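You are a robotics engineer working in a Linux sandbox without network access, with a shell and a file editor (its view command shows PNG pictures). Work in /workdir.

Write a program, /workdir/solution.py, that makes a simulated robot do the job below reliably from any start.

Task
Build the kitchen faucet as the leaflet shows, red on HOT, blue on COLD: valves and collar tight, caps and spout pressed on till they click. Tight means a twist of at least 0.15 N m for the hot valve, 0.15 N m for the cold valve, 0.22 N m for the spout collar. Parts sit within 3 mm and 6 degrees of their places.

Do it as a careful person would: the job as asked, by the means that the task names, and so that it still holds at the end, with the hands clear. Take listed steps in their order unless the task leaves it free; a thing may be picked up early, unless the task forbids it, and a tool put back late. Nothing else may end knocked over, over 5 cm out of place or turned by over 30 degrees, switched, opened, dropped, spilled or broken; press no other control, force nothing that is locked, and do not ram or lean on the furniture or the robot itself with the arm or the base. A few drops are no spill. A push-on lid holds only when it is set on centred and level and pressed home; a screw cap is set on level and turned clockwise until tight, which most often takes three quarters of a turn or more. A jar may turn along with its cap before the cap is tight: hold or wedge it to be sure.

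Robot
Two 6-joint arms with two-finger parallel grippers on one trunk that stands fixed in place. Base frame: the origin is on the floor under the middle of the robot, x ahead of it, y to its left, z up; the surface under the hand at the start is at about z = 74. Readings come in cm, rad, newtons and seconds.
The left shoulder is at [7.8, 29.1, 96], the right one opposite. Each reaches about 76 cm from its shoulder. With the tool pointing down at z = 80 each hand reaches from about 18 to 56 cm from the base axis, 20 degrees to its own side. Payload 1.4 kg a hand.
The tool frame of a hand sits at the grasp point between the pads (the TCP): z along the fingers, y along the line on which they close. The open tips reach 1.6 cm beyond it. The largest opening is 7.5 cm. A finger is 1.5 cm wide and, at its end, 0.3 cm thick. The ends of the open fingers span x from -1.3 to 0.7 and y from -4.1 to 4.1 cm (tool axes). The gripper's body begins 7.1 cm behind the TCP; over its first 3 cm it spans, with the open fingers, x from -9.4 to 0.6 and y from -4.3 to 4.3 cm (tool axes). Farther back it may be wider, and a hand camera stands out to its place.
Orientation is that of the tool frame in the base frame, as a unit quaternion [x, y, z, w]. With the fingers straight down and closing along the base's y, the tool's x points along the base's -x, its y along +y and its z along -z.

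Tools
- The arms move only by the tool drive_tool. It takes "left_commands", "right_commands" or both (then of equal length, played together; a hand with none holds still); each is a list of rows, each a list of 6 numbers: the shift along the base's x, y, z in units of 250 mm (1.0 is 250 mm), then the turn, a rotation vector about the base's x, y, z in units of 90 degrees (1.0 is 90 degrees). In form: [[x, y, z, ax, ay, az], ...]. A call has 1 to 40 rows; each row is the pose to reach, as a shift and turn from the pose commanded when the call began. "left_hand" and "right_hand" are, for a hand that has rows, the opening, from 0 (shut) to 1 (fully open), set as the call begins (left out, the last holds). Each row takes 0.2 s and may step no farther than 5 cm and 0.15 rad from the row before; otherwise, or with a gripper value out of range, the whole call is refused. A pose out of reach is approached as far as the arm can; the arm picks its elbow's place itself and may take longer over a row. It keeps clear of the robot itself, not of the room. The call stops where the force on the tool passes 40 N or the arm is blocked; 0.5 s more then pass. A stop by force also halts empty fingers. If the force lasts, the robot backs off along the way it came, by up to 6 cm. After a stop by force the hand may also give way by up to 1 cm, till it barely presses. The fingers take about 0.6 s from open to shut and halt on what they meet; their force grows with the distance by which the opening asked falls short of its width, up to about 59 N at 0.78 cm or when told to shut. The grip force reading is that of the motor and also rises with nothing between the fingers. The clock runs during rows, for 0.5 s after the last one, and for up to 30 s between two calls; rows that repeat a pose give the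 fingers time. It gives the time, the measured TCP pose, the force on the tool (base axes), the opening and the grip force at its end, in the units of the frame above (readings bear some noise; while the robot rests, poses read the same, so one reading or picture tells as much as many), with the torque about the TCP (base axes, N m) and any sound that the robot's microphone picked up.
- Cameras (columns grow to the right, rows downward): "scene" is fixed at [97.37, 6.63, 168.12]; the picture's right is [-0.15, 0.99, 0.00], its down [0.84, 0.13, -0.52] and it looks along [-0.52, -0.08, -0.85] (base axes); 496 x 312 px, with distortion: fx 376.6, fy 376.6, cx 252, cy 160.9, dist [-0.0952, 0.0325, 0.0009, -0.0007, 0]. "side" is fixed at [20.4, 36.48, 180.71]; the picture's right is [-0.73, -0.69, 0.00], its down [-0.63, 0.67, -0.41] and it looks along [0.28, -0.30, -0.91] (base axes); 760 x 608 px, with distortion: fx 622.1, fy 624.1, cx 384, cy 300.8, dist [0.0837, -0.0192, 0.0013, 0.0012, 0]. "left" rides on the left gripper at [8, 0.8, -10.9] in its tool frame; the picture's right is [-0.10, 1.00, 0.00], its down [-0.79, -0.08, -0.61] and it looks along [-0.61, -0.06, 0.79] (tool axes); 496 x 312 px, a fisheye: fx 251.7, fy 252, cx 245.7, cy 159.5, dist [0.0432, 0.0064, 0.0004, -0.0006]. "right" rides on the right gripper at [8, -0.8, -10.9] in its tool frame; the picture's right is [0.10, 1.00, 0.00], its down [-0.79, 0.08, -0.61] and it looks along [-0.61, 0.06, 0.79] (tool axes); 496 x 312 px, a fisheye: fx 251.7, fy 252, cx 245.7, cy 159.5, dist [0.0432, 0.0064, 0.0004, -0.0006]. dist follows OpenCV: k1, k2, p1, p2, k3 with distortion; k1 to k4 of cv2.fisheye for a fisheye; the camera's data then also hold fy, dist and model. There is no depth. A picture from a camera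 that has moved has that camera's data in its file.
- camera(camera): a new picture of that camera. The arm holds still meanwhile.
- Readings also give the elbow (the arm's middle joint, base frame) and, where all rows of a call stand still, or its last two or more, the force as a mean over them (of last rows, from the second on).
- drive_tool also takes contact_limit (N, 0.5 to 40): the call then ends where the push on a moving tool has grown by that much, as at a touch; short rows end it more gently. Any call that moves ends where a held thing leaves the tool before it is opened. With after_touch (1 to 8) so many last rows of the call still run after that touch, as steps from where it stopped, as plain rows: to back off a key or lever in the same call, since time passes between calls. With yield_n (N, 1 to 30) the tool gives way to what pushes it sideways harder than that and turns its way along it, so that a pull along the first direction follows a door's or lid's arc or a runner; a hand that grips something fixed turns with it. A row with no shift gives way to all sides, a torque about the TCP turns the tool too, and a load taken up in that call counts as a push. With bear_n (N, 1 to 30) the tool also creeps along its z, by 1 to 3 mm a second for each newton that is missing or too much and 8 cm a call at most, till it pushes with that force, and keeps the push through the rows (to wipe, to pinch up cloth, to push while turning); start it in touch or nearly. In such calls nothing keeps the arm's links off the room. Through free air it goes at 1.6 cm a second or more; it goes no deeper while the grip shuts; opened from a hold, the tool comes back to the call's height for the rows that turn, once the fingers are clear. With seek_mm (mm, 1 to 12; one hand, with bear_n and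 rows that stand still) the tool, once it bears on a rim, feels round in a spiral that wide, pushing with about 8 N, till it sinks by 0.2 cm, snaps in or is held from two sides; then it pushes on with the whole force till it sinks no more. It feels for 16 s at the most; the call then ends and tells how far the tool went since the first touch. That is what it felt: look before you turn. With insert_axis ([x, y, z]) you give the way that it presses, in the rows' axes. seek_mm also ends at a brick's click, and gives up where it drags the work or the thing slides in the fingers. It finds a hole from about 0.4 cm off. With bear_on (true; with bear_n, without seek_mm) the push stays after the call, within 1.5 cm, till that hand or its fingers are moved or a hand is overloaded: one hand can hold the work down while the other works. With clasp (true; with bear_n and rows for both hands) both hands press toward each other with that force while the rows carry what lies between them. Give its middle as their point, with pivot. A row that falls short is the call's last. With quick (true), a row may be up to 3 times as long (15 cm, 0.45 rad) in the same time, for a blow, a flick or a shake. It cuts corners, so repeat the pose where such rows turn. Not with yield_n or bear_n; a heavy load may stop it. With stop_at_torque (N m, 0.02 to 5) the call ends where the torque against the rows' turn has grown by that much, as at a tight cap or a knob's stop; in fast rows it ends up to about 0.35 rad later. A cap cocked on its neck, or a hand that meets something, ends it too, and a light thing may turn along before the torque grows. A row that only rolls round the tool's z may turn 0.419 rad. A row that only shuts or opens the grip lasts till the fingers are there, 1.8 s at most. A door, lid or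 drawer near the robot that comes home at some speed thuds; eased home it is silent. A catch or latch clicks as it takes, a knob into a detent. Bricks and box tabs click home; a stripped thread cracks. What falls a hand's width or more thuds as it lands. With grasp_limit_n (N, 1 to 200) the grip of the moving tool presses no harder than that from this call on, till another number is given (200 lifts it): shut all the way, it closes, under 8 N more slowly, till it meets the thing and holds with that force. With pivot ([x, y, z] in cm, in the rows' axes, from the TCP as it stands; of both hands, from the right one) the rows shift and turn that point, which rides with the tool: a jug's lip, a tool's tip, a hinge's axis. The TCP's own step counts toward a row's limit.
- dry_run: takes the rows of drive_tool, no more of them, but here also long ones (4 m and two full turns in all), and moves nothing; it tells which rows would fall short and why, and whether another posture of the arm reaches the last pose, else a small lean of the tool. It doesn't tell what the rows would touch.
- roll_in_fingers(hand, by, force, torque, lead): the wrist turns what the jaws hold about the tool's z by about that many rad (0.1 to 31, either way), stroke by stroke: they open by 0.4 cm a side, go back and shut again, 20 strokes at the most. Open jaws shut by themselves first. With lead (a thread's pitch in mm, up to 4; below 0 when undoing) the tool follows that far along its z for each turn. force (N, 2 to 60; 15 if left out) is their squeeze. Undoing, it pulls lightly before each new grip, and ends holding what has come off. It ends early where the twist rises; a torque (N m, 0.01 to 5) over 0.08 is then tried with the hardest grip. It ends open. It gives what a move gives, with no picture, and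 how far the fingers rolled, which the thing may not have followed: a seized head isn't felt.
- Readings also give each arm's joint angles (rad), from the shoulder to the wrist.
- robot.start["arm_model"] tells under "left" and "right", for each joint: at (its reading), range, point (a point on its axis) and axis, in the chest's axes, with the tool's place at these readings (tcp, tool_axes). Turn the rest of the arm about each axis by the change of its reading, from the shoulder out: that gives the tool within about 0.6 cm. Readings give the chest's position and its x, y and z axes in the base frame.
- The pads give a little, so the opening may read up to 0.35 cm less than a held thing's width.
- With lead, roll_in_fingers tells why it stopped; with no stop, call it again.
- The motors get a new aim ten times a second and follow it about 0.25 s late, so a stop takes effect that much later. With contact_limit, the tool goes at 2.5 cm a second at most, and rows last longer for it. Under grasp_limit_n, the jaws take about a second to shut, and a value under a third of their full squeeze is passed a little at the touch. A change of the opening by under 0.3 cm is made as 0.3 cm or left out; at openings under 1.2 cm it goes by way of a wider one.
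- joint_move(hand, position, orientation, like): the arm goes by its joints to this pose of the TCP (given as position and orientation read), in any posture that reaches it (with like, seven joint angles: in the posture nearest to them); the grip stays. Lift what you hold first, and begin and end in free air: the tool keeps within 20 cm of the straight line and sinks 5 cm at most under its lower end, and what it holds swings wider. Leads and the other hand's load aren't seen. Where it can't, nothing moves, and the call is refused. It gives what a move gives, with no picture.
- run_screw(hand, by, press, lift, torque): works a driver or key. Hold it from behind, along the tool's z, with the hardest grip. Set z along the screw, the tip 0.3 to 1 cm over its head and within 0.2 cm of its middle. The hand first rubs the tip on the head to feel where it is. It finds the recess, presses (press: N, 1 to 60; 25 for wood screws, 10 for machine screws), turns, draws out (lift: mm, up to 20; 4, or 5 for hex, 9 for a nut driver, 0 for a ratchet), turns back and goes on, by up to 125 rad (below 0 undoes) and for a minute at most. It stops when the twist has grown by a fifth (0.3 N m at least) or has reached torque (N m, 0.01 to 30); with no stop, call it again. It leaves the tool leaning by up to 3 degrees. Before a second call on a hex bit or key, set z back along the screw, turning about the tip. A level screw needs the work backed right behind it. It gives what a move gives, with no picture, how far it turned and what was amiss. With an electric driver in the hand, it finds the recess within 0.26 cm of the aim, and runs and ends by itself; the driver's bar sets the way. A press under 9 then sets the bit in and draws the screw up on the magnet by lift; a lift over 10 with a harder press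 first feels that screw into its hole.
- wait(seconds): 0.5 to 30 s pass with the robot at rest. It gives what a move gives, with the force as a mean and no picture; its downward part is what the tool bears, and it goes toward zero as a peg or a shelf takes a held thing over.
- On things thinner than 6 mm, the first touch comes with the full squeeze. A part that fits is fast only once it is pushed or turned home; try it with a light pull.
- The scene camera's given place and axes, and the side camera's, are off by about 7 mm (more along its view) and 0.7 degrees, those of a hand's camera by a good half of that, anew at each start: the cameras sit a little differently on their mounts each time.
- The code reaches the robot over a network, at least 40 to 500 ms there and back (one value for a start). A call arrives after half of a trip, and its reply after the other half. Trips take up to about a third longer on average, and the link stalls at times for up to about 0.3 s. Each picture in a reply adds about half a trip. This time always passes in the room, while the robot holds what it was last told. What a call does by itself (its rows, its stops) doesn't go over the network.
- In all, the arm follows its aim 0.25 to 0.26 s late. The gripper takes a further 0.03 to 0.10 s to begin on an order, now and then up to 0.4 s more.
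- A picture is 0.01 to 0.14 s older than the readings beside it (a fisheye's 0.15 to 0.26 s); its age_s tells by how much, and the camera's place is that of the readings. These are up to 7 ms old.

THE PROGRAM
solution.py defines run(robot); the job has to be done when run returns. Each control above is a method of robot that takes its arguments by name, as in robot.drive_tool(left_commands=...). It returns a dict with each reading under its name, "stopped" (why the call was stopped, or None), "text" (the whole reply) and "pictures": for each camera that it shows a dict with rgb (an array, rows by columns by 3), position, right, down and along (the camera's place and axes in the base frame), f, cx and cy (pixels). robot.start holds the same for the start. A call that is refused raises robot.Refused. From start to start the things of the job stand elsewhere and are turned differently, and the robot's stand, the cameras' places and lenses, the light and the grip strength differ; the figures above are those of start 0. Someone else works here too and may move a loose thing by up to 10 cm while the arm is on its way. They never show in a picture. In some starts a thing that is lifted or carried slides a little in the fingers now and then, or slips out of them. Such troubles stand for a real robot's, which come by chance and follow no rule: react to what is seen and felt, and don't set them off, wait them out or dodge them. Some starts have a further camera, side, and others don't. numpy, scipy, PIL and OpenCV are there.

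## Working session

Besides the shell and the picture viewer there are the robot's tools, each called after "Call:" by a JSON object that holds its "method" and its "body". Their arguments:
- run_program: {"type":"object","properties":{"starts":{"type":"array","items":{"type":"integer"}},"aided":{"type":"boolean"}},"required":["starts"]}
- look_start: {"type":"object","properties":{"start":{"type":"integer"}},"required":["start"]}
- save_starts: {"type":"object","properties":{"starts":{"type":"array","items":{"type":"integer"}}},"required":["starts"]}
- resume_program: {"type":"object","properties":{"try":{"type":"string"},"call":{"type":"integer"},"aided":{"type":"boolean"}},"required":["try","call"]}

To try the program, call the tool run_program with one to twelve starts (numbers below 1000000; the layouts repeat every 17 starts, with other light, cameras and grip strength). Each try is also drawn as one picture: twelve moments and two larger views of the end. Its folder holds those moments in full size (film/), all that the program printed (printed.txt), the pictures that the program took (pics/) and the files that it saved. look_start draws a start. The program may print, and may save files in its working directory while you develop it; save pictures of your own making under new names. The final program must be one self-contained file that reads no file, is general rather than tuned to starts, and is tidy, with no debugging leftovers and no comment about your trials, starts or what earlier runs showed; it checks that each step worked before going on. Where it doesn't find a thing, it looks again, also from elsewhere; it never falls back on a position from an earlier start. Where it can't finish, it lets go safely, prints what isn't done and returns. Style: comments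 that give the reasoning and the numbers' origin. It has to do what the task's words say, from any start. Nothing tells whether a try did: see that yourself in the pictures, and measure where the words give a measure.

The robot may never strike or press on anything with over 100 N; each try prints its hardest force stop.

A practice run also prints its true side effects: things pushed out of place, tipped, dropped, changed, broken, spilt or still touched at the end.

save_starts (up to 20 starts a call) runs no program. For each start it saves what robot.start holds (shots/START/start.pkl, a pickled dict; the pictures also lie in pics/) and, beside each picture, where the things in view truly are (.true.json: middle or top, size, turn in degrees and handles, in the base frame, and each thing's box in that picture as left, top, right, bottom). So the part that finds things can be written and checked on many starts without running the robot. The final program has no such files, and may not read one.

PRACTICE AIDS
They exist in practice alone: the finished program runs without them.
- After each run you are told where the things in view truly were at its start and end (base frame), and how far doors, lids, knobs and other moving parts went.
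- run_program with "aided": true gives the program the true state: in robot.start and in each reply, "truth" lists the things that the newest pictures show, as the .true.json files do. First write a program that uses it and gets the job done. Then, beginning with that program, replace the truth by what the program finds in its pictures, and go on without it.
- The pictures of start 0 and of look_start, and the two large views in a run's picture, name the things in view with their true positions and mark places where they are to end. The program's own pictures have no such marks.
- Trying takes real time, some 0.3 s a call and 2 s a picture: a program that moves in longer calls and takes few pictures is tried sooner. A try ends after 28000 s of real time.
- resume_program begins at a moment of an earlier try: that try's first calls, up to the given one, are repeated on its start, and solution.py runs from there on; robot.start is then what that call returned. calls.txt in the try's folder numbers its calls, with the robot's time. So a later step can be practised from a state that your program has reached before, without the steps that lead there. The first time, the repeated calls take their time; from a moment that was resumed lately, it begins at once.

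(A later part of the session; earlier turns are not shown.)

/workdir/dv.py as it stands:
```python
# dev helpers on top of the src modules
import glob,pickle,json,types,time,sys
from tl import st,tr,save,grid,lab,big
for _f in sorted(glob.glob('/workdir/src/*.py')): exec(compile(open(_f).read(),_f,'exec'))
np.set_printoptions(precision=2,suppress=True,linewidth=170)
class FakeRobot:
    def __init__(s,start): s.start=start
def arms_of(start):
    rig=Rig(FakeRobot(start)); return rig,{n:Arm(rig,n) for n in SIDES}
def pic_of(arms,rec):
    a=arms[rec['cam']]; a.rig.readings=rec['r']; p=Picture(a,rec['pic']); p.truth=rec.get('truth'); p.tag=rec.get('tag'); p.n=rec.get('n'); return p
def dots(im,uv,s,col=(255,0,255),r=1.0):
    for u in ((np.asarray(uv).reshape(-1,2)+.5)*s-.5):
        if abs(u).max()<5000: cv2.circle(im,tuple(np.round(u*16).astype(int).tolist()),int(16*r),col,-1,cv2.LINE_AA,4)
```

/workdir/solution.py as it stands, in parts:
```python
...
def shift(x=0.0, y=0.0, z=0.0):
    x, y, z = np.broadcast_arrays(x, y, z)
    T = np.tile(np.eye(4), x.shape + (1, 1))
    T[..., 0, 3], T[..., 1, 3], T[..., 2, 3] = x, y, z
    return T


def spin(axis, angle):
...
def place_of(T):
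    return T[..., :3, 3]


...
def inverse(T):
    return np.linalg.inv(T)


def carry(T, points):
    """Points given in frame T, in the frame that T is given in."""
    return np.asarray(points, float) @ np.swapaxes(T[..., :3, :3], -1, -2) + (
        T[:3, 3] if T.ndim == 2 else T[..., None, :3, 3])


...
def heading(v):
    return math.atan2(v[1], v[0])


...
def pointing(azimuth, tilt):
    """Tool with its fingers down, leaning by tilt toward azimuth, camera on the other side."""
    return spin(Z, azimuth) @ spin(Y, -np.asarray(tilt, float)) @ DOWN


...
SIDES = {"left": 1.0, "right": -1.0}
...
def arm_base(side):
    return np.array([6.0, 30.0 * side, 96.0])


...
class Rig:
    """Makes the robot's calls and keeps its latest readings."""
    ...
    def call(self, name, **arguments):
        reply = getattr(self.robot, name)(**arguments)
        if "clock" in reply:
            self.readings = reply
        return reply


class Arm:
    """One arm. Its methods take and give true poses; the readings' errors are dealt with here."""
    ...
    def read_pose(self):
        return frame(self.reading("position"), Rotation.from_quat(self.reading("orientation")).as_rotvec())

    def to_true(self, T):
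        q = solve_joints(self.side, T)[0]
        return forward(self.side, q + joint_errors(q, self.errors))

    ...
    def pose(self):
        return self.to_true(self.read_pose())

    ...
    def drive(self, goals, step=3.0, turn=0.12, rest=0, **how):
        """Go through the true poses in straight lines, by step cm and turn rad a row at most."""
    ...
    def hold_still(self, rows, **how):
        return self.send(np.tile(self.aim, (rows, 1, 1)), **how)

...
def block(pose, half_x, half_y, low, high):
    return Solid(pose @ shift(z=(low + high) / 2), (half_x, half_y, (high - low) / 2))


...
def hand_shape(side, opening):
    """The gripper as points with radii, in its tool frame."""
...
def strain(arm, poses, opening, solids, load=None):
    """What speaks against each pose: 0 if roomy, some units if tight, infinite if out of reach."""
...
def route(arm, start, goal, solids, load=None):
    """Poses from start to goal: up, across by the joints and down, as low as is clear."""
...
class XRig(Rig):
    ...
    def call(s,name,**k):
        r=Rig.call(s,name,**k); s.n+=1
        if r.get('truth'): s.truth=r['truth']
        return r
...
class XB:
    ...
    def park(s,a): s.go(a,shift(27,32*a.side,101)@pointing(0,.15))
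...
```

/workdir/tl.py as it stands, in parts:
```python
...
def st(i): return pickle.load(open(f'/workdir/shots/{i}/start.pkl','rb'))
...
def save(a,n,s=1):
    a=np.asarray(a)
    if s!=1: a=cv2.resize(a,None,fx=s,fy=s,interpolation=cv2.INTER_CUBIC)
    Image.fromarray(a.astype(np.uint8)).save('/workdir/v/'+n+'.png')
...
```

View /workdir/v/g1.png

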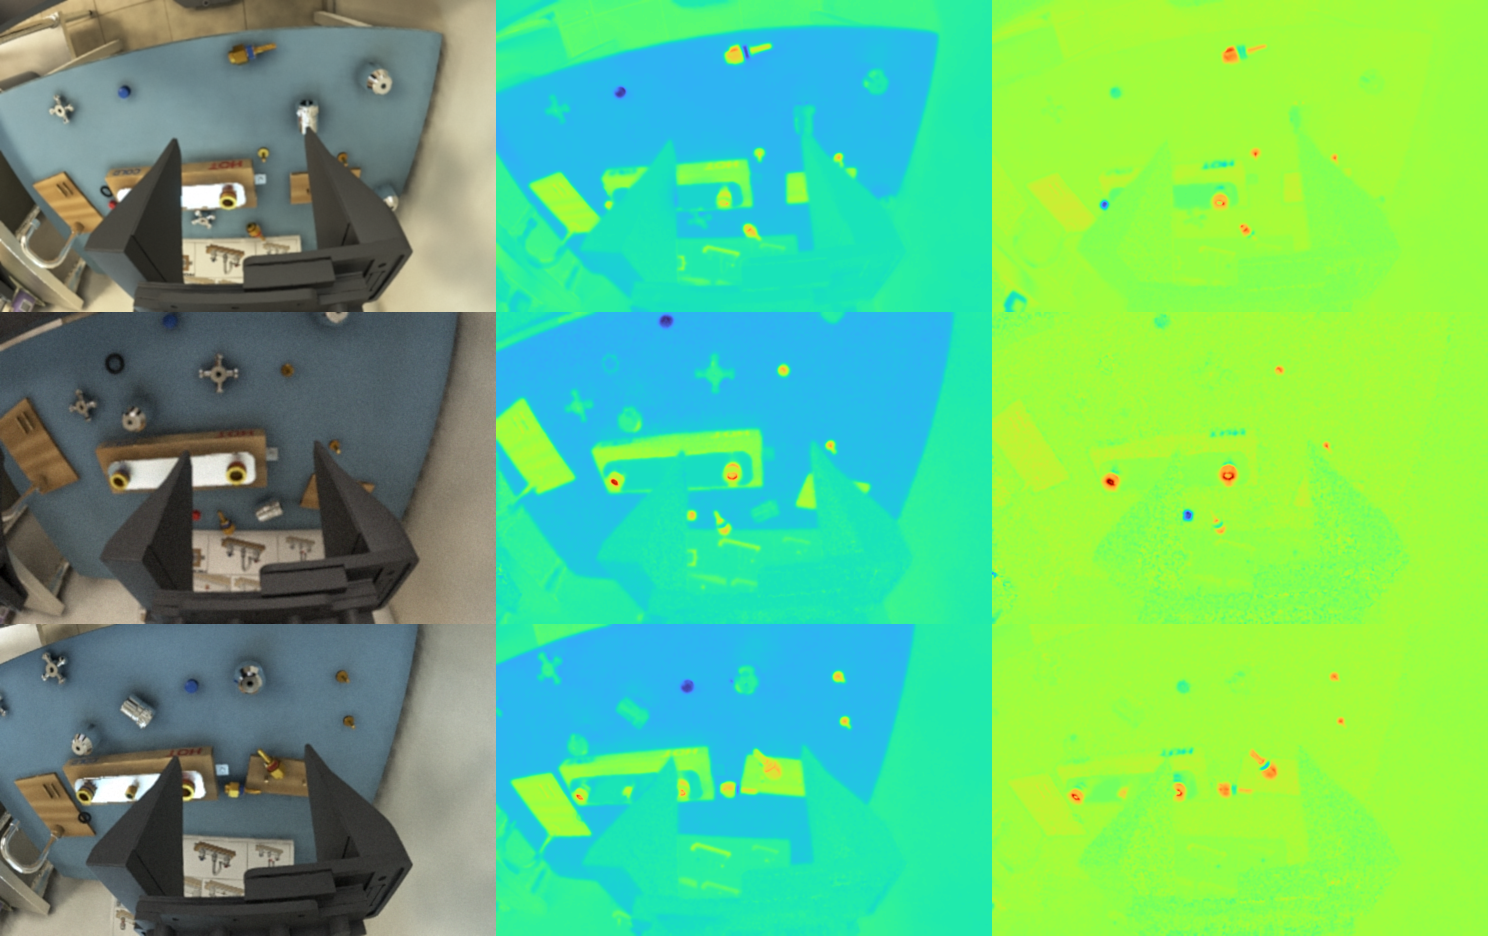

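```bash
cd /workdir; cat > src/40_see.py <<'E'


# ------------------------------------------------------------------ pictures

CAMERA_PITCH = math.radians(37.6)    # the hand cameras look this far off the fingers' direction
TOP, WOOD, BRASS, RED, BLUE, BLACK, PALE = range(7)     # materials; PALE is chrome, paper or wall


def ramp(x, low, high):
    return np.clip((x - low) / (high - low), 0, 1)


def sample(image, pixels):
    pixels = pixels.astype(np.float32)
    grid = pixels.reshape(-1, pixels.shape[-2], 2)
    values = cv2.remap(image, grid[..., 0], grid[..., 1], cv2.INTER_LINEAR)
    return values.reshape(pixels.shape[:-1] + image.shape[2:])


class Picture:
    """A picture of a hand camera, with where that camera was."""

    def __init__(self, arm, data):
        self.arm, self.opening, self.read_tool = arm, arm.width, arm.read_pose()
        self.rgb = np.asarray(data["rgb"])
        self.focal, self.middle = np.array([data["f"], data["fy"]]), np.array([data["cx"], data["cy"]])
        self.lens = np.asarray(data["dist"], float)
        self.pose = self.reckoned_pose()
        self.free = self.free_of_hand()
        self.materials = self.sort_colours()

    def reckoned_pose(self):
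        return self.arm.to_true(self.read_tool) @ self.arm.mount

    @property
    def tool(self):
        return self.pose @ inverse(self.arm.mount)

    def project(self, points):
        """Pixels of points, by OpenCV's fisheye model."""
        local = (points - place_of(self.pose)) @ self.pose[:3, :3]
        off_axis = np.hypot(local[..., 0], local[..., 1]) + 1e-9
        angle = np.arctan2(off_axis, local[..., 2])
        bent = angle * np.polyval(np.r_[self.lens[::-1], 1.0], np.minimum(angle, 1.4) ** 2)
        return self.middle + self.focal * local[..., :2] * (bent / off_axis)[..., None]

    def free_of_hand(self):
        """1 where the picture shows the room, 0 where the hand's own fingers and body are."""
        free = np.ones(self.rgb.shape[:2], np.float32)
        points = hand_shape(self.arm.side, self.opening)[0]
        fingers = points[points[:, 2] > -7]
        body = [(x, y, z) for x in (-9.5, 0.9) for y in (-5, 0, 5) for z in (-5.4, -9)]
        for piece in (fingers[fingers[:, 1] > 0], fingers[fingers[:, 1] < 0], body):
            pixels = self.project(carry(self.tool, piece))
            cv2.fillConvexPoly(free, cv2.convexHull(np.round(pixels).astype(np.int32)), 0.0)
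        return cv2.erode(free, np.ones((9, 9)), borderValue=0)

    def sort_colours(self):
        """How much each pixel looks like each material.

        Ratios of the colour channels don't change in shadows, and taken against those of the
        blue table they don't change with the camera's colour cast either."""
        logs = np.log(cv2.GaussianBlur(self.rgb.astype(np.float32), (0, 0), 0.7) + 4)
        warm = logs[..., 0] - logs[..., 2]
        green = logs[..., 1] - (logs[..., 0] + logs[..., 2]) / 2
        light = logs.mean(2)
        seen = self.free > 0
        table = seen & (warm < np.percentile(warm[seen], 3) + 0.15)
        warm, green, light = (c - np.median(c[table]) for c in (warm, green, light))
        coloured = ramp(warm, 0.5, 0.9)
        brass = ramp(green, 0.1, 0.25) * coloured
        red = ramp(-green, 0.2, 0.45) * ramp(warm, 0.3, 0.7)
        blue = ramp(-warm, 0.25, 0.55)
        black = ramp(-light, 0.6, 1.1) * (1 - np.maximum(coloured, blue))
        top = (1 - ramp(np.abs(warm), 0.1, 0.25)) * (1 - black) * (1 - ramp(light, 0.35, 0.6))
        wood = coloured * (1 - np.maximum(brass, red))
        pale = ramp(1 - top - black - blue - cv2.dilate(coloured, np.ones((3, 3))), 0, 1) * ramp(light, -0.5, -0.1)
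        return np.dstack([top, wood, brass, red, blue, black, pale]).astype(np.float32)


def viewpoint(arm, target, azimuth, slant, away):
    """Tool poses whose camera sees target from that side, slant off the vertical and away cm off.

    The target comes into the picture's upper part, which the fingers leave free."""
    tool = pointing(azimuth, slant - CAMERA_PITCH + 0.38)
    camera = target - away * pointing(azimuth, slant)[..., :3, 2]
    return shift(*np.moveaxis(camera - place_of(tool @ arm.mount), -1, 0)) @ tool
E
cat > dev/rec.py <<'E'

import pickle
np.set_printoptions(precision=2,suppress=True,linewidth=160)
def snap(rig,a,tag=''):
    r=rig.call('camera',camera=a.name); rig.k=getattr(rig,'k',0)+1
    rec=dict(cam=a.name,tag=tag,n=rig.k,pic=r['pictures'][a.name],r={k:v for k,v in rig.readings.items() if k not in('pictures','text','arm_model')},truth=r.get('truth'))
    pickle.dump(rec,open(f'snap{rig.k:04d}_{a.name}.pkl','wb'))
    return Picture(a,rec['pic'])
def coarse(pics):
    xs,ys=np.meshgrid(np.arange(15,80,.5),np.arange(-40,40,.5),indexing='ij'); P=np.dstack([xs,ys,0*xs+77]); num=den=0
    for p in pics:
        uv=p.project(P); w=sample(p.free,uv); num=num+w*(sample(p.materials[...,WOOD]+p.materials[...,BRASS],uv)); den=den+w
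    M=(num/(den+.1)).astype(np.float32); best=(-9,)
    for yaw in np.radians(np.arange(-24,25,3)):
        g=np.stack(np.meshgrid(np.arange(-12,12.1,.5),np.arange(-20,20.1,.5),indexing='ij'),-1)@spin(Z,yaw)[:2,:2]
        d=np.maximum(abs(g[...,0])-5,abs(g[...,1])-15); a=(d<0)&(d>-2); b=(d>1)&(d<3.5); c=d<-3
        s=cv2.filter2D(M,-1,(a/a.sum()-.7*b/b.sum()-.3*c/c.sum()).astype(np.float32)); k=np.unravel_index(s.argmax(),s.shape)
        if s[k]>best[0]: best=(s[k],xs[k],ys[k],yaw)
    return best
ROOM=[block(shift(40,60,0),60,10,0,200),block(shift(40,-64,0),60,10,0,92),block(shift(45,0,0),30,50,0,81),block(shift(55,-34,0),22,12,0,93),block(shift(80,0,0),15,50,0,101)]
def view(rig,a,t,azo,sl,away,tag,**k):
    az0=heading(t-arm_base(a.side))+azo*a.side
    da,S=[x.ravel() for x in np.meshgrid(np.arange(-.6,.61,.15),np.arange(0,1.2,.1))]
    T=viewpoint(a,t,az0+da,S,away); c=strain(a,T,7.5,ROOM)+(S-sl)**2+.5*da**2; i=np.argmin(c)
    if c[i]>1.5: print('skip',tag,t,azo,c[i]); return
    if not a.drive(route(a,a.pose,T[i],ROOM),step=3.5,turn=.14,**k): print('fail',tag,t,azo,rig.readings['stopped'])
    return snap(rig,a,tag)
def run(robot):
    rig=Rig(robot); A=[Arm(rig,n) for n in SIDES]; park=lambda a: a.drive(route(a,a.pose,shift(25,33*a.side,103)@pointing(0,.15),ROOM),step=3.5,turn=.14)
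    park(A[1])
    for a in A:
        s=a.side; pics=[view(rig,a,np.array([x,y*s,74.]),0,0,33,'table') for x,y in((24,32),(42,34),(60,34),(62,6),(44,6),(25,4))]
        b=coarse([p for p in pics if p]); print(a.name,np.array(b)); F=shift(b[1],b[2],79)@spin(Z,b[3])
        for y,azo,sl,away in((0,-1.2,.5,27),(6,-.6,.2,24),(-6,0,.8,26),(8,0,.3,20),(6,.6,.7,22),(0,1.2,.3,26),(3,.9,.1,22),(0,-.3,.5,21)):
            view(rig,a,carry(F,[0,y*s,0]),azo,sl,away,'faucet')
        a.hold_still(3,opening=2.0); snap(rig,a,'narrow'); a.hold_still(3,opening=7.5)
        park(a)
E
cat > mk.sh <<'E'
#!/bin/bash
# mk.sh exp : experiment build from all src modules plus a dev file
cd /workdir; cat src/*.py dev/$1.py > solution.py
E
./mk.sh rec
python3 - <<'E'
from dv import *
exec(open('dev/rec.py').read())
ims=[]
for i in range(17):
    s=st(i); rig,A=arms_of(s); P=[Picture(A[h],s['pictures'][h]) for h in SIDES]; print(i,np.array(coarse(P[:1])),np.array(coarse(P[1:])))
    if i in(0,4,10):
        p=P[0]; col=np.array([[0,90,90],[150,90,30],[255,255,0],[255,0,0],[0,0,255],[255,0,255],[255,255,255]])
        ims+=[p.rgb*(.5+.5*p.free[...,None]),np.clip(p.materials@col,0,255)]
save(grid(ims,2),'g1')
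E
```

```text
0 [  0.35  54.5  -40.     0.  ] [ 0.37 53.    0.5   0.  ]
1 [ 0.42 49.   -0.5   0.1 ] [ 0.45 43.   -1.    0.  ]
2 [ 0.51 38.   -5.    0.  ] [ 0.56 37.   -5.    0.  ]
3 [ 0.42 44.   -5.5   0.  ] [ 0.51 42.5  -3.5   0.  ]
4 [ 0.49 44.5   4.    0.  ] [ 0.46 43.    5.5   0.  ]
5 [ 0.38 53.5  -8.    0.  ] [ 0.3 55.  -3.5  0. ]
6 [ 0.26 50.5  13.    0.  ] [ 0.27 51.    4.    0.  ]
7 [ 0.44 41.   -3.    0.  ] [ 0.54 42.   -4.    0.  ]
8 [ 0.42 38.5   9.    0.  ] [ 0.55 37.5   6.    0.  ]
9 [ 0.36 54.5   3.    0.1 ] [  0.33  49.5  -19.5   -0.31]
10 [ 0.42 46.    3.5   0.  ] [ 0.32 48.5   3.    0.  ]
11 [ 0.38 54.5  -2.5   0.  ] [ 0.37 53.5  -1.5   0.  ]
12 [ 0.34 51.    2.5   0.  ] [ 0.3 53.5  6.5  0. ]
13 [ 0.39 52.5  -5.5   0.  ] [  0.3  51.5 -29.    0. ]
14 [ 0.45 44.    0.    0.  ] [  0.39  43.   -40.     0.  ]
15 [ 0.51 45.5   0.    0.1 ] [ 0.46 42.    2.    0.05]
16 [ 0.29 51.5   7.    0.  ] [ 0.49 50.5   4.5   0.  ]
```

View /workdir/v/g1.png

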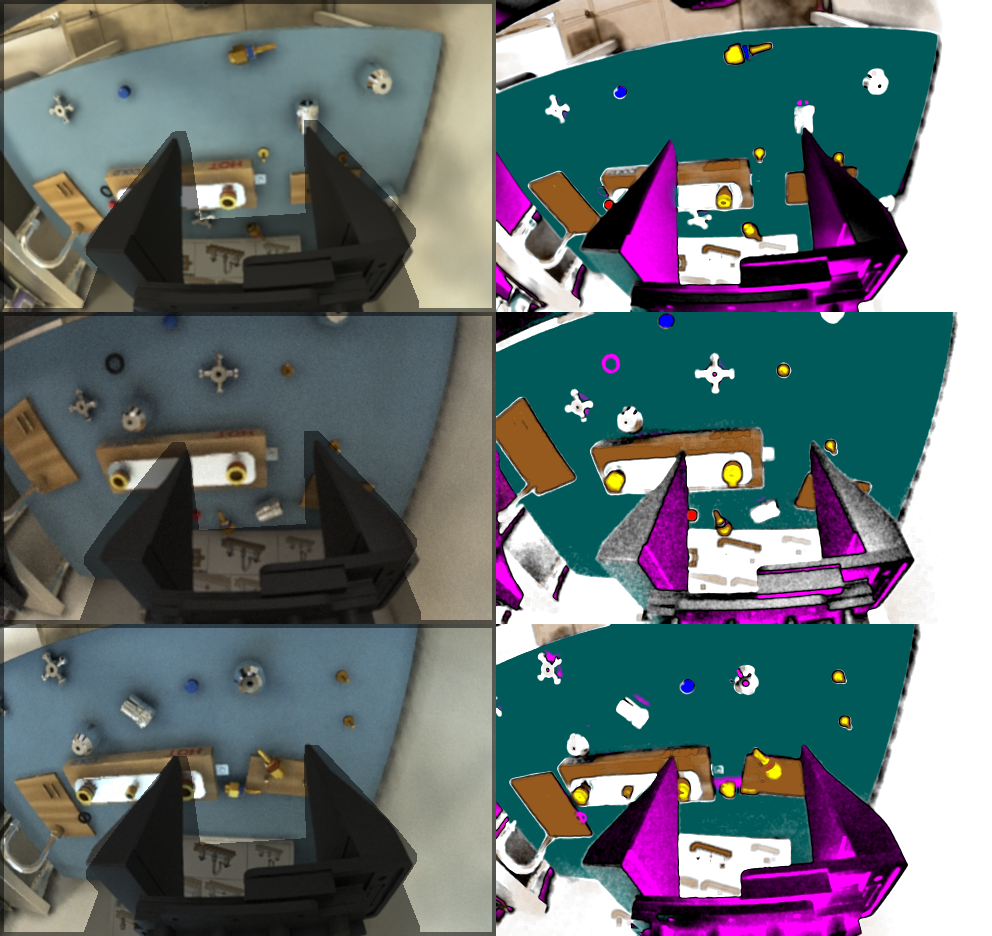

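Call:
{"method": "run_program", "body": {"starts": [0,1,2,3,4,5,6,7,8,9,10,11], "aided": true}}

```text
start 0: the program ran to its end; ended at 88 s after 63 calls; force stops 0; side effects: none; picture: runs/018_start0/film.png
truly, at the start (base frame, cm): jumper washer middle [47.2, 17.1, 75.4], turned 38.0 degrees; valve shroud middle [60.0, 43.0, 76.6], turned -166.0 degrees; cross handle middle [33.1, -19.2, 74.8], turned -92.0 degrees; jumper washer middle [49.6, 31.9, 75.4], turned 157.0 degrees; valve shroud middle [33.9, 35.2, 76.6], turned 42.0 degrees; cross handle middle [63.7, 2.5, 74.8], turned -162.0 degrees; spout seal middle [54.6, -19.0, 74.2], turned -76.0 degrees; hot valve middle [69.2, 14.2, 75.3], turned 27.0 degrees; hot index cap middle [58.4, -18.9, 74.8], turned 150.0 degrees; cold valve middle [29.1, 17.0, 75.3], turned 100.0 degrees; cold index cap middle [32.6, -4.6, 74.8], turned 77.0 degrees; spout collar middle [40.0, 24.6, 75.7], turned -15.0 degrees; swan neck spout middle [60.7, -36.0, 83.5], turned -78.0 degrees; valve board middle [56.5, 29.0, 75.2], turned -90.0 degrees; spout board middle [59.2, -33.2, 75.6], turned -78.0 degrees
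truly, at the end (base frame, cm): jumper washer middle [47.2, 17.1, 75.4], turned 38.0 degrees; valve shroud middle [60.0, 43.0, 76.6], turned -166.0 degrees; cross handle middle [33.1, -19.2, 74.8], turned -92.0 degrees; jumper washer middle [49.6, 31.9, 75.4], turned 157.0 degrees; valve shroud middle [33.9, 35.2, 76.6], turned 42.0 degrees; cross handle middle [63.7, 2.5, 74.8], turned -162.0 degrees; spout seal middle [54.6, -19.0, 74.2], turned -76.0 degrees; hot valve middle [69.2, 14.2, 75.3], turned 27.0 degrees; hot index cap middle [58.4, -18.9, 74.8], turned 150.0 degrees; cold valve middle [29.1, 17.0, 75.3], turned 100.0 degrees; cold index cap middle [32.6, -4.6, 74.8], turned 77.0 degrees; spout collar middle [40.0, 24.6, 75.7], turned -15.0 degrees; swan neck spout middle [60.7, -36.0, 83.5], turned -78.0 degrees; valve board middle [56.5, 29.0, 75.2], turned -90.0 degrees; spout board middle [59.2, -33.2, 75.6], turned -78.0 degrees
left [ 0.36 54.    0.    0.  ]
skip table [ 60. -34.  74.] 0 22.220374654531543
right [ 0.37 53.5   0.   -0.1 ]

start 1: the program ran to its end; ended at 93 s after 57 calls; force stops 0; side effects: none; picture: runs/018_start1/film.png
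truly, at the start (base frame, cm): jumper washer middle [34.0, 16.5, 75.4], turned -165.0 degrees; valve shroud middle [40.5, 27.2, 76.6], turned -21.0 degrees; cross handle middle [37.8, -12.5, 74.8], turned -20.0 degrees; jumper washer middle [68.9, 29.7, 75.4], turned -19.0 degrees; valve shroud middle [37.7, 40.7, 76.6], turned 148.0 degrees; cross handle middle [28.1, 0.1, 74.8], turned -65.0 degrees; spout seal middle [52.1, -17.0, 74.2], turned 128.0 degrees; hot valve middle [39.9, -1.2, 75.3], turned -71.0 degrees; hot index cap middle [35.3, 8.7, 74.8], turned -102.0 degrees; cold valve middle [32.4, 23.8, 75.3], turned 109.0 degrees; cold index cap middle [41.8, 18.1, 74.8], turned 132.0 degrees; spout collar middle [27.0, -11.0, 75.7], turned 59.0 degrees; swan neck spout middle [44.0, -35.0, 83.5], turned -87.0 degrees; spout board middle [43.0, -32.0, 75.6], turned -87.0 degrees; valve board middle [51.5, 29.0, 75.2], turned -90.0 degrees
truly, at the end (base frame, cm): jumper washer middle [34.0, 16.5, 75.4], turned -165.0 degrees; valve shroud middle [40.5, 27.2, 76.6], turned -21.0 degrees; cross handle middle [37.8, -12.5, 74.8], turned -20.0 degrees; jumper washer middle [68.9, 29.7, 75.4], turned -19.0 degrees; valve shroud middle [37.7, 40.7, 76.6], turned 148.0 degrees; cross handle middle [28.1, 0.1, 74.8], turned -65.0 degrees; spout seal middle [52.1, -17.0, 74.2], turned 128.0 degrees; hot valve middle [39.9, -1.2, 75.3], turned -71.0 degrees; hot index cap middle [35.3, 8.7, 74.8], turned -102.0 degrees; cold valve middle [32.4, 23.8, 75.3], turned 109.0 degrees; cold index cap middle [41.8, 18.1, 74.8], turned 132.0 degrees; spout collar middle [27.0, -11.0, 75.7], turned 59.0 degrees; swan neck spout middle [44.0, -35.0, 83.5], turned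 -87.0 degrees; spout board middle [43.0, -32.0, 75.6], turned -87.0 degrees; valve board middle [51.5, 29.0, 75.2], turned -90.0 degrees
left [ 0.42 49.    0.    0.  ]
skip table [ 60. -34.  74.] 0 21.453834609383456
right [  0.38  36.   -40.     0.  ]
skip faucet [ 36. -48.  79.] 0 12.943984115104703
skip faucet [ 36. -40.  79.] 1.2 17.992080678036377
skip faucet [ 36. -40.  79.] -0.3 19.302256302574694

start 2: the program ran to its end; ended at 94 s after 63 calls; force stops 0; side effects: none; picture: runs/018_start2/film.png
truly, at the start (base frame, cm): jumper washer middle [32.2, 22.0, 75.4], turned -146.0 degrees; valve shroud middle [26.3, 26.6, 76.6], turned -107.0 degrees; cross handle middle [28.0, -5.8, 74.8], turned -90.0 degrees; jumper washer middle [50.6, 3.6, 75.4], turned -127.0 degrees; valve shroud middle [20.5, -4.6, 76.6], turned -111.0 degrees; cross handle middle [26.3, -17.6, 74.8], turned 41.0 degrees; spout seal middle [48.7, -22.4, 74.2], turned 147.0 degrees; hot valve middle [18.4, 14.5, 75.3], turned -132.0 degrees; hot index cap middle [28.4, 2.9, 74.8], turned -91.0 degrees; cold valve middle [47.8, 12.0, 75.3], turned -61.0 degrees; cold index cap middle [21.4, 2.5, 74.8], turned 34.0 degrees; spout collar middle [24.7, -28.2, 75.7], turned -165.0 degrees; swan neck spout middle [41.6, -39.0, 83.5], turned -95.0 degrees; valve board middle [41.5, 24.0, 75.2], turned -90.0 degrees; spout board middle [41.0, -36.0, 75.6], turned -95.0 degrees; faucet leaflet middle [65.6, 2.7, 87.3], turned -88.0 degrees
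truly, at the end (base frame, cm): jumper washer middle [32.2, 22.0, 75.4], turned -146.0 degrees; valve shroud middle [26.3, 26.6, 76.6], turned -107.0 degrees; cross handle middle [28.0, -5.8, 74.8], turned -90.0 degrees; jumper washer middle [50.6, 3.6, 75.4], turned -127.0 degrees; valve shroud middle [20.5, -4.6, 76.6], turned -111.0 degrees; cross handle middle [26.3, -17.6, 74.8], turned 41.0 degrees; spout seal middle [48.7, -22.4, 74.2], turned 147.0 degrees; hot valve middle [18.4, 14.5, 75.3], turned -132.0 degrees; hot index cap middle [28.4, 2.9, 74.8], turned -91.0 degrees; cold valve middle [47.8, 12.0, 75.3], turned -61.0 degrees; cold index cap middle [21.4, 2.5, 74.8], turned 34.0 degrees; spout collar middle [24.7, -28.2, 75.7], turned -165.0 degrees; swan neck spout middle [41.6, -39.0, 83.5], turned -95.0 degrees; spout board middle [41.0, -36.0, 75.6], turned -95.0 degrees; valve board middle [41.5, 24.0, 75.2], turned -90.0 degrees
left [ 0.61 38.   -5.    0.  ]
skip table [ 60. -34.  74.] 0 21.980708516769578
right [ 0.56 37.5  -5.5   0.  ]

start 3: the program ran to its end; ended at 85 s after 63 calls; force stops 0; side effects: none; picture: runs/018_start3/film.png
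truly, at the start (base frame, cm): jumper washer middle [31.3, 25.9, 75.4], turned 54.0 degrees; valve shroud middle [55.0, 32.6, 76.6], turned 117.0 degrees; cross handle middle [24.3, -9.7, 74.8], turned -111.0 degrees; jumper washer middle [30.1, 1.4, 75.4], turned 74.0 degrees; valve shroud middle [34.6, 12.1, 76.6], turned 67.0 degrees; cross handle middle [21.6, 1.7, 74.8], turned 96.0 degrees; spout seal middle [38.1, -37.6, 74.2], turned 96.0 degrees; hot valve middle [23.2, 32.3, 75.3], turned -88.0 degrees; hot index cap middle [52.9, 2.0, 74.8], turned -111.0 degrees; cold valve middle [18.9, 23.2, 75.3], turned -172.0 degrees; cold index cap middle [55.4, -3.6, 74.8], turned 75.0 degrees; spout collar middle [24.8, 11.1, 75.7], turned -111.0 degrees; swan neck spout middle [50.4, -33.5, 83.5], turned -69.0 degrees; spout board middle [48.5, -31.0, 75.6], turned -69.0 degrees; valve board middle [46.5, 24.0, 75.2], turned -90.0 degrees
truly, at the end (base frame, cm): jumper washer middle [31.3, 25.9, 75.4], turned 54.0 degrees; valve shroud middle [55.0, 32.6, 76.6], turned 117.0 degrees; cross handle middle [24.3, -9.7, 74.8], turned -111.0 degrees; jumper washer middle [30.1, 1.4, 75.4], turned 74.0 degrees; valve shroud middle [34.6, 12.1, 76.6], turned 67.0 degrees; cross handle middle [21.6, 1.7, 74.8], turned 96.0 degrees; spout seal middle [38.1, -37.6, 74.2], turned 96.0 degrees; hot valve middle [23.2, 32.3, 75.3], turned -88.0 degrees; hot index cap middle [52.9, 2.0, 74.8], turned -111.0 degrees; cold valve middle [18.9, 23.2, 75.3], turned -172.0 degrees; cold index cap middle [55.4, -3.6, 74.8], turned 75.0 degrees; spout collar middle [24.8, 11.1, 75.7], turned -111.0 degrees; swan neck spout middle [50.4, -33.5, 83.5], turned -69.0 degrees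; valve board middle [46.5, 24.0, 75.2], turned -90.0 degrees; spout board middle [48.5, -31.0, 75.6], turned -69.0 degrees
left [ 0.47 44.5  -5.5   0.  ]
skip table [ 60. -34.  74.] 0 21.723646957206398
right [ 0.42 43.   -4.    0.  ]

start 4: the program ran to its end; ended at 99 s after 63 calls; force stops 0; side effects: none; picture: runs/018_start4/film.png
truly, at the start (base frame, cm): jumper washer middle [42.2, 32.3, 75.4], turned -42.0 degrees; valve shroud middle [20.2, 29.6, 76.6], turned -154.0 degrees; cross handle middle [30.8, -10.5, 74.8], turned 91.0 degrees; jumper washer middle [29.0, 23.8, 75.4], turned 175.0 degrees; valve shroud middle [33.4, 0.0, 76.6], turned -96.0 degrees; cross handle middle [28.7, 13.7, 74.8], turned 176.0 degrees; spout seal middle [25.0, -2.7, 74.2], turned -153.0 degrees; hot valve middle [61.9, 40.0, 75.3], turned 169.0 degrees; hot index cap middle [56.9, 5.2, 74.8], turned -58.0 degrees; cold valve middle [58.5, 11.2, 75.3], turned -167.0 degrees; cold index cap middle [20.2, 7.6, 74.8], turned -137.0 degrees; spout collar middle [55.1, 20.5, 75.7], turned -83.0 degrees; swan neck spout middle [39.9, -31.2, 83.5], turned -75.0 degrees; spout board middle [38.3, -28.5, 75.6], turned -75.0 degrees; valve board middle [53.6, 34.4, 75.2], turned -105.0 degrees
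truly, at the end (base frame, cm): jumper washer middle [42.2, 32.3, 75.4], turned -42.0 degrees; valve shroud middle [20.2, 29.6, 76.6], turned -154.0 degrees; cross handle middle [30.8, -10.5, 74.8], turned 91.0 degrees; jumper washer middle [29.0, 23.8, 75.4], turned 175.0 degrees; valve shroud middle [33.4, 0.0, 76.6], turned -96.0 degrees; cross handle middle [28.7, 13.7, 74.8], turned 176.0 degrees; spout seal middle [25.0, -2.7, 74.2], turned -153.0 degrees; hot valve middle [61.9, 40.0, 75.3], turned 169.0 degrees; hot index cap middle [56.9, 5.2, 74.8], turned -58.0 degrees; cold valve middle [58.5, 11.2, 75.3], turned -167.0 degrees; cold index cap middle [20.2, 7.6, 74.8], turned -137.0 degrees; spout collar middle [55.1, 20.5, 75.7], turned -83.0 degrees; swan neck spout middle [39.9, -31.2, 83.5], turned -75.0 degrees; spout board middle [38.3, -28.5, 75.6], turned -75.0 degrees; valve board middle [53.6, 34.4, 75.2], turned -105.0 degrees
left [ 0.41 44.    5.5   0.  ]
skip table [ 60. -34.  74.] 0 21.21735273411477
right [ 0.41 43.    4.5   0.  ]

start 5: the program ran to its end; ended at 77 s after 47 calls; force stops 0; side effects: none; picture: runs/018_start5/film.png
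truly, at the start (base frame, cm): jumper washer middle [44.8, 12.0, 75.4], turned 30.0 degrees; valve shroud middle [34.8, 10.8, 76.6], turned -51.0 degrees; cross handle middle [40.2, -16.6, 74.8], turned -163.0 degrees; jumper washer middle [47.6, 30.0, 75.4], turned -95.0 degrees; valve shroud middle [40.4, 24.1, 76.6], turned 156.0 degrees; cross handle middle [44.6, -27.6, 74.8], turned 50.0 degrees; spout seal middle [63.6, -29.9, 75.2], turned -98.0 degrees; hot valve middle [61.5, 32.2, 75.3], turned 141.0 degrees; hot index cap middle [37.0, -34.8, 74.8], turned 173.0 degrees; cold valve middle [29.5, 29.7, 75.3], turned -44.0 degrees; cold index cap middle [61.2, -17.9, 74.8], turned -141.0 degrees; spout collar middle [39.6, -4.1, 75.7], turned -118.0 degrees; swan neck spout middle [67.7, -36.5, 83.5], turned -54.0 degrees; valve board middle [56.5, 24.2, 75.2], turned -83.0 degrees
truly, at the end (base frame, cm): jumper washer middle [44.8, 12.0, 75.4], turned 30.0 degrees; valve shroud middle [34.8, 10.8, 76.6], turned -51.0 degrees; cross handle middle [40.2, -16.6, 74.8], turned -163.0 degrees; jumper washer middle [47.6, 30.0, 75.4], turned -95.0 degrees; valve shroud middle [40.4, 24.1, 76.6], turned 156.0 degrees; cross handle middle [44.6, -27.6, 74.8], turned 50.0 degrees; spout seal middle [63.6, -29.9, 75.2], turned -98.0 degrees; hot valve middle [61.5, 32.2, 75.3], turned 141.0 degrees; hot index cap middle [37.0, -34.8, 74.8], turned 173.0 degrees; cold valve middle [29.5, 29.7, 75.3], turned -44.0 degrees; cold index cap middle [61.2, -17.9, 74.8], turned -141.0 degrees; spout collar middle [39.6, -4.1, 75.7], turned -118.0 degrees; swan neck spout middle [67.7, -36.5, 83.5], turned -54.0 degrees; valve board middle [56.5, 24.2, 75.2],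 turned -83.0 degrees
left [  0.25  62.   -40.     0.  ]
skip faucet [ 62. -40.  79.] -1.2 inf
skip faucet [ 62. -34.  79.] -0.6 inf
skip faucet [ 62. -46.  79.] 0 inf
skip faucet [ 62. -32.  79.] 0 inf
skip faucet [ 62. -34.  79.] 0.6 inf
skip faucet [ 62. -40.  79.] 1.2 inf
skip faucet [ 62. -37.  79.] 0.9 inf
skip faucet [ 62. -40.  79.] -0.3 inf
skip table [ 60. -34.  74.] 0 22.876607116876546
right [ 0.39 54.   -4.    0.  ]

start 6: the program ran to its end; ended at 90 s after 63 calls; force stops 0; side effects: none; picture: runs/018_start6/film.png
truly, at the start (base frame, cm): jumper washer middle [57.0, 44.5, 75.4], turned 66.0 degrees; valve shroud middle [35.1, 39.2, 76.6], turned 4.0 degrees; cross handle middle [36.5, 7.5, 74.8], turned -141.0 degrees; jumper washer middle [42.5, 17.6, 75.4], turned 160.0 degrees; valve shroud middle [46.4, -4.2, 76.6], turned -47.0 degrees; cross handle middle [33.3, -5.7, 74.8], turned 163.0 degrees; spout seal middle [28.7, -19.2, 74.8], turned 45.0 degrees; hot valve middle [64.9, 36.6, 75.3], turned -123.0 degrees; hot index cap middle [43.1, 44.1, 74.8], turned 73.0 degrees; cold valve middle [51.7, 25.9, 75.4], turned -115.0 degrees; cold index cap middle [41.4, 32.8, 74.8], turned 35.0 degrees; spout collar middle [34.5, 27.1, 75.7], turned -7.0 degrees; swan neck spout middle [40.9, -26.7, 83.5], turned -89.0 degrees; spout board middle [40.0, -23.7, 75.6], turned -89.0 degrees; valve board middle [54.8, 33.2, 75.2], turned -96.0 degrees
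truly, at the end (base frame, cm): jumper washer middle [57.0, 44.5, 75.4], turned 66.0 degrees; valve shroud middle [35.1, 39.2, 76.6], turned 4.0 degrees; cross handle middle [36.5, 7.5, 74.8], turned -141.0 degrees; jumper washer middle [42.5, 17.6, 75.4], turned 160.0 degrees; valve shroud middle [46.4, -4.2, 76.6], turned -47.0 degrees; cross handle middle [33.3, -5.7, 74.8], turned 163.0 degrees; spout seal middle [28.7, -19.2, 74.8], turned 45.0 degrees; hot valve middle [64.9, 36.6, 75.3], turned -123.0 degrees; hot index cap middle [43.1, 44.1, 74.8], turned 73.0 degrees; cold valve middle [51.7, 25.9, 75.4], turned -115.0 degrees; cold index cap middle [41.4, 32.8, 74.8], turned 35.0 degrees; spout collar middle [34.5, 27.1, 75.7], turned -7.0 degrees; swan neck spout middle [40.9, -26.7, 83.5], turned -89.0 degrees; spout board middle [40.0, -23.7, 75.6], turned -89.0 degrees; valve board middle [54.8, 33.2, 75.2], turned -96.0 degrees
left [ 0.4  52.5   5.5   0.05]
skip table [ 60. -34.  74.] 0 22.647910082514272
right [ 0.36 53.    4.    0.  ]

start 7: the program ran to its end; ended at 94 s after 63 calls; force stops 0; side effects: none; picture: runs/018_start7/film.png
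truly, at the start (base frame, cm): jumper washer middle [33.4, 24.8, 75.4], turned 8.0 degrees; valve shroud middle [22.2, 10.2, 76.6], turned 2.0 degrees; cross handle middle [51.5, -15.0, 74.8], turned -171.0 degrees; jumper washer middle [31.8, 14.6, 75.4], turned -60.0 degrees; valve shroud middle [32.8, 36.4, 76.6], turned 98.0 degrees; cross handle middle [31.6, -36.7, 74.8], turned 120.0 degrees; spout seal middle [25.3, -23.2, 74.2], turned 2.0 degrees; hot valve middle [39.6, 13.6, 75.3], turned -172.0 degrees; hot index cap middle [19.8, -29.2, 74.8], turned -9.0 degrees; cold valve middle [24.5, 33.4, 75.3], turned 115.0 degrees; cold index cap middle [33.6, 7.2, 74.8], turned -135.0 degrees; spout collar middle [33.0, -2.5, 75.7], turned 41.0 degrees; swan neck spout middle [51.5, -39.1, 83.5], turned -90.0 degrees; valve board middle [46.5, 24.0, 75.2], turned -90.0 degrees; spout board middle [50.7, -36.1, 75.6], turned -90.0 degrees
truly, at the end (base frame, cm): jumper washer middle [33.4, 24.8, 75.4], turned 8.0 degrees; valve shroud middle [22.2, 10.2, 76.6], turned 2.0 degrees; cross handle middle [51.5, -15.0, 74.8], turned -171.0 degrees; jumper washer middle [31.8, 14.6, 75.4], turned -60.0 degrees; valve shroud middle [32.8, 36.4, 76.6], turned 98.0 degrees; cross handle middle [31.6, -36.7, 74.8], turned 120.0 degrees; spout seal middle [25.3, -23.2, 74.2], turned 2.0 degrees; hot valve middle [39.6, 13.6, 75.3], turned -172.0 degrees; hot index cap middle [19.8, -29.2, 74.8], turned -9.0 degrees; cold valve middle [24.5, 33.4, 75.3], turned 115.0 degrees; cold index cap middle [33.6, 7.2, 74.8], turned -135.0 degrees; spout collar middle [33.0, -2.5, 75.7], turned 41.0 degrees; swan neck spout middle [51.5, -39.1, 83.5], turned -90.0 degrees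; valve board middle [46.5, 24.0, 75.2], turned -90.0 degrees; spout board middle [50.7, -36.1, 75.6], turned -90.0 degrees
left [ 0.45 42.5  -3.5   0.  ]
skip table [ 60. -34.  74.] 0 23.115159279546514
right [ 0.5 42.5 -5.   0. ]

start 8: the program ran to its end; ended at 86 s after 63 calls; force stops 0; side effects: none; picture: runs/018_start8/film.png
truly, at the start (base frame, cm): jumper washer middle [18.7, 13.6, 75.4], turned -109.0 degrees; valve shroud middle [24.8, 47.0, 76.6], turned 26.0 degrees; cross handle middle [25.3, -31.0, 74.8], turned -173.0 degrees; jumper washer middle [23.4, 30.3, 75.4], turned -149.0 degrees; valve shroud middle [25.1, 18.7, 76.6], turned 65.0 degrees; cross handle middle [21.3, -9.8, 74.8], turned -75.0 degrees; spout seal middle [25.7, -7.0, 74.2], turned -61.0 degrees; hot valve middle [49.5, 36.1, 75.3], turned -97.0 degrees; hot index cap middle [24.4, 1.5, 74.8], turned 110.0 degrees; cold valve middle [42.0, 44.6, 75.3], turned 12.0 degrees; cold index cap middle [21.1, 39.2, 74.8], turned -131.0 degrees; spout collar middle [30.3, 8.2, 75.7], turned -168.0 degrees; swan neck spout middle [47.4, -27.2, 83.5], turned -91.0 degrees; valve board middle [41.5, 34.0, 75.2], turned -90.0 degrees; spout board middle [46.6, -24.2, 75.6], turned -91.0 degrees; faucet leaflet middle [65.2, 18.0, 87.3], turned -93.0 degrees
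truly, at the end (base frame, cm): jumper washer middle [18.7, 13.6, 75.4], turned -109.0 degrees; valve shroud middle [24.8, 47.0, 76.6], turned 26.0 degrees; cross handle middle [25.3, -31.0, 74.8], turned -173.0 degrees; jumper washer middle [23.4, 30.3, 75.4], turned -149.0 degrees; valve shroud middle [25.1, 18.7, 76.6], turned 65.0 degrees; cross handle middle [21.3, -9.8, 74.8], turned -75.0 degrees; spout seal middle [25.7, -7.0, 74.2], turned -61.0 degrees; hot valve middle [49.5, 36.1, 75.3], turned -97.0 degrees; hot index cap middle [24.4, 1.5, 74.8], turned 110.0 degrees; cold valve middle [42.0, 44.6, 75.3], turned 12.0 degrees; cold index cap middle [21.1, 39.2, 74.8], turned -131.0 degrees; spout collar middle [30.3, 8.2, 75.7], turned -168.0 degrees; swan neck spout middle [47.4, -27.2, 83.5], turned -91.0 degrees; valve board middle [41.5, 34.0, 75.2], turned -90.0 degrees; spout board middle [46.6, -24.2, 75.6], turned -91.0 degrees
left [ 0.45 39.    5.5   0.  ]
skip table [ 60. -34.  74.] 0 22.29130117934192
right [ 0.65 37.5   5.    0.  ]

start 9: the program ran to its end; ended at 105 s after 57 calls; force stops 0; side effects: none; picture: runs/018_start9/film.png
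truly, at the start (base frame, cm): jumper washer middle [50.8, 26.3, 75.4], turned 63.0 degrees; valve shroud middle [65.5, 29.7, 76.6], turned 126.0 degrees; cross handle middle [45.7, 4.2, 74.8], turned -41.0 degrees; jumper washer middle [35.9, 44.5, 75.4], turned -3.0 degrees; valve shroud middle [36.1, 0.7, 76.6], turned -171.0 degrees; cross handle middle [40.1, -9.1, 74.8], turned 46.0 degrees; spout seal middle [64.6, 0.2, 74.2], turned 58.0 degrees; hot valve middle [51.8, 44.4, 76.3], turned 130.0 degrees; hot index cap middle [30.7, 10.0, 74.8], turned 178.0 degrees; cold valve middle [28.9, 32.4, 75.3], turned 156.0 degrees; cold index cap middle [67.1, 15.9, 74.8], turned 175.0 degrees; spout collar middle [37.1, 9.8, 75.7], turned -113.0 degrees; swan neck spout middle [52.7, -29.6, 83.5], turned -105.0 degrees; valve board middle [53.9, 38.6, 75.2], turned -110.0 degrees; spout board middle [52.7, -26.5, 75.6], turned -105.0 degrees
truly, at the end (base frame, cm): jumper washer middle [50.8, 26.3, 75.4], turned 63.0 degrees; valve shroud middle [65.5, 29.7, 76.6], turned 126.0 degrees; cross handle middle [45.7, 4.2, 74.8], turned -41.0 degrees; jumper washer middle [35.9, 44.5, 75.4], turned -3.0 degrees; valve shroud middle [36.1, 0.7, 76.6], turned -171.0 degrees; cross handle middle [40.1, -9.1, 74.8], turned 46.0 degrees; spout seal middle [64.6, 0.2, 74.2], turned 58.0 degrees; hot valve middle [51.8, 44.4, 76.3], turned 130.0 degrees; hot index cap middle [30.7, 10.0, 74.8], turned 178.0 degrees; cold valve middle [28.9, 32.4, 75.3], turned 156.0 degrees; cold index cap middle [67.1, 15.9, 74.8], turned 175.0 degrees; spout collar middle [37.1, 9.8, 75.7], turned -113.0 degrees; swan neck spout middle [52.7, -29.6, 83.5], turned -105.0 degrees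; spout board middle [52.7, -26.5, 75.6], turned -105.0 degrees; valve board middle [53.9, 38.6, 75.2], turned -110.0 degrees
left [ 0.3 54.5  3.   0.1]
skip table [ 60. -34.  74.] 0 21.856264116632182
right [  0.24  50.   -20.    -0.37]
skip faucet [ 47.85 -25.6   79.  ] -0.6 53.571791565597806
skip faucet [ 47.13 -27.47  79.  ] 0 200.47709574796903
skip faucet [ 47.85 -25.6   79.  ] 0.6 36.60638204137901

start 10: the program ran to its end; ended at 103 s after 63 calls; force stops 0; side effects: none; picture: runs/018_start10/film.png
truly, at the start (base frame, cm): jumper washer middle [32.0, 41.0, 75.4], turned -57.0 degrees; valve shroud middle [31.6, 26.7, 76.6], turned 129.0 degrees; cross handle middle [25.6, -4.5, 74.8], turned 21.0 degrees; jumper washer middle [39.6, 43.2, 75.4], turned 109.0 degrees; valve shroud middle [38.7, -2.0, 76.6], turned 15.0 degrees; cross handle middle [28.7, -22.4, 74.8], turned -145.0 degrees; spout seal middle [59.3, -13.6, 75.0], turned -171.0 degrees; hot valve middle [46.2, 29.7, 76.3], turned -145.0 degrees; hot index cap middle [59.4, 1.2, 74.8], turned -168.0 degrees; cold valve middle [52.7, 24.6, 75.4], turned -101.0 degrees; cold index cap middle [32.5, 18.1, 74.8], turned -171.0 degrees; spout collar middle [35.2, 9.2, 75.7], turned -156.0 degrees; swan neck spout middle [57.6, -24.9, 83.5], turned -86.0 degrees; valve board middle [50.7, 32.5, 75.2], turned -101.0 degrees; spout board middle [56.6, -22.0, 75.6], turned -86.0 degrees
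truly, at the end (base frame, cm): jumper washer middle [32.0, 41.0, 75.4], turned -57.0 degrees; valve shroud middle [31.6, 26.7, 76.6], turned 129.0 degrees; cross handle middle [25.6, -4.5, 74.8], turned 21.0 degrees; jumper washer middle [39.6, 43.2, 75.4], turned 109.0 degrees; valve shroud middle [38.7, -2.0, 76.6], turned 15.0 degrees; cross handle middle [28.7, -22.4, 74.8], turned -145.0 degrees; spout seal middle [59.3, -13.6, 75.0], turned -171.0 degrees; hot valve middle [46.2, 29.7, 76.3], turned -145.0 degrees; hot index cap middle [59.4, 1.2, 74.8], turned -168.0 degrees; cold valve middle [52.7, 24.6, 75.4], turned -101.0 degrees; cold index cap middle [32.5, 18.1, 74.8], turned -171.0 degrees; spout collar middle [35.2, 9.2, 75.7], turned -156.0 degrees; swan neck spout middle [57.6, -24.9, 83.5], turned -86.0 degrees; valve board middle [50.7, 32.5, 75.2], turned -101.0 degrees; spout board middle [56.6, -22.0, 75.6], turned -86.0 degrees
left [ 0.42 47.    5.5   0.  ]
skip table [ 60. -34.  74.] 0 21.579913124626817
right [ 0.33 49.5   3.5  -0.1 ]

start 11: the program ran to its end; ended at 104 s after 63 calls; force stops 0; side effects: none; picture: runs/018_start11/film.png
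truly, at the start (base frame, cm): jumper washer middle [44.9, 21.3, 75.4], turned -151.0 degrees; valve shroud middle [33.2, 27.0, 76.6], turned -96.0 degrees; cross handle middle [40.1, -14.9, 74.8], turned 51.0 degrees; jumper washer middle [38.8, 24.4, 75.4], turned -149.0 degrees; valve shroud middle [39.2, 4.6, 76.6], turned -147.0 degrees; cross handle middle [36.1, -28.9, 74.8], turned 1.0 degrees; spout seal middle [70.9, -34.3, 74.9], turned 156.0 degrees; hot valve middle [39.8, 32.0, 75.3], turned -80.0 degrees; hot index cap middle [57.6, 20.1, 74.8], turned -42.0 degrees; cold valve middle [65.6, 39.5, 75.4], turned 83.0 degrees; cold index cap middle [32.6, -10.9, 74.8], turned -58.0 degrees; spout collar middle [35.6, -3.0, 75.7], turned 130.0 degrees; swan neck spout middle [63.1, -30.1, 83.5], turned -80.0 degrees
truly, at the end (base frame, cm): jumper washer middle [44.9, 21.3, 75.4], turned -151.0 degrees; valve shroud middle [33.2, 27.0, 76.6], turned -96.0 degrees; cross handle middle [40.1, -14.9, 74.8], turned 51.0 degrees; jumper washer middle [38.8, 24.4, 75.4], turned -149.0 degrees; valve shroud middle [39.2, 4.6, 76.6], turned -147.0 degrees; cross handle middle [36.1, -28.9, 74.8], turned 1.0 degrees; spout seal middle [70.9, -34.3, 74.9], turned 156.0 degrees; hot valve middle [39.8, 32.0, 75.3], turned -80.0 degrees; hot index cap middle [57.6, 20.1, 74.8], turned -42.0 degrees; cold valve middle [65.6, 39.5, 75.4], turned 83.0 degrees; cold index cap middle [32.6, -10.9, 74.8], turned -58.0 degrees; spout collar middle [35.6, -3.0, 75.7], turned 130.0 degrees; swan neck spout middle [63.1, -30.1, 83.5], turned -80.0 degrees
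left [ 0.3 53.5 -0.5  0. ]
skip table [ 60. -34.  74.] 0 22.67698755991817
right [ 0.34 53.   -1.5   0.  ]
```

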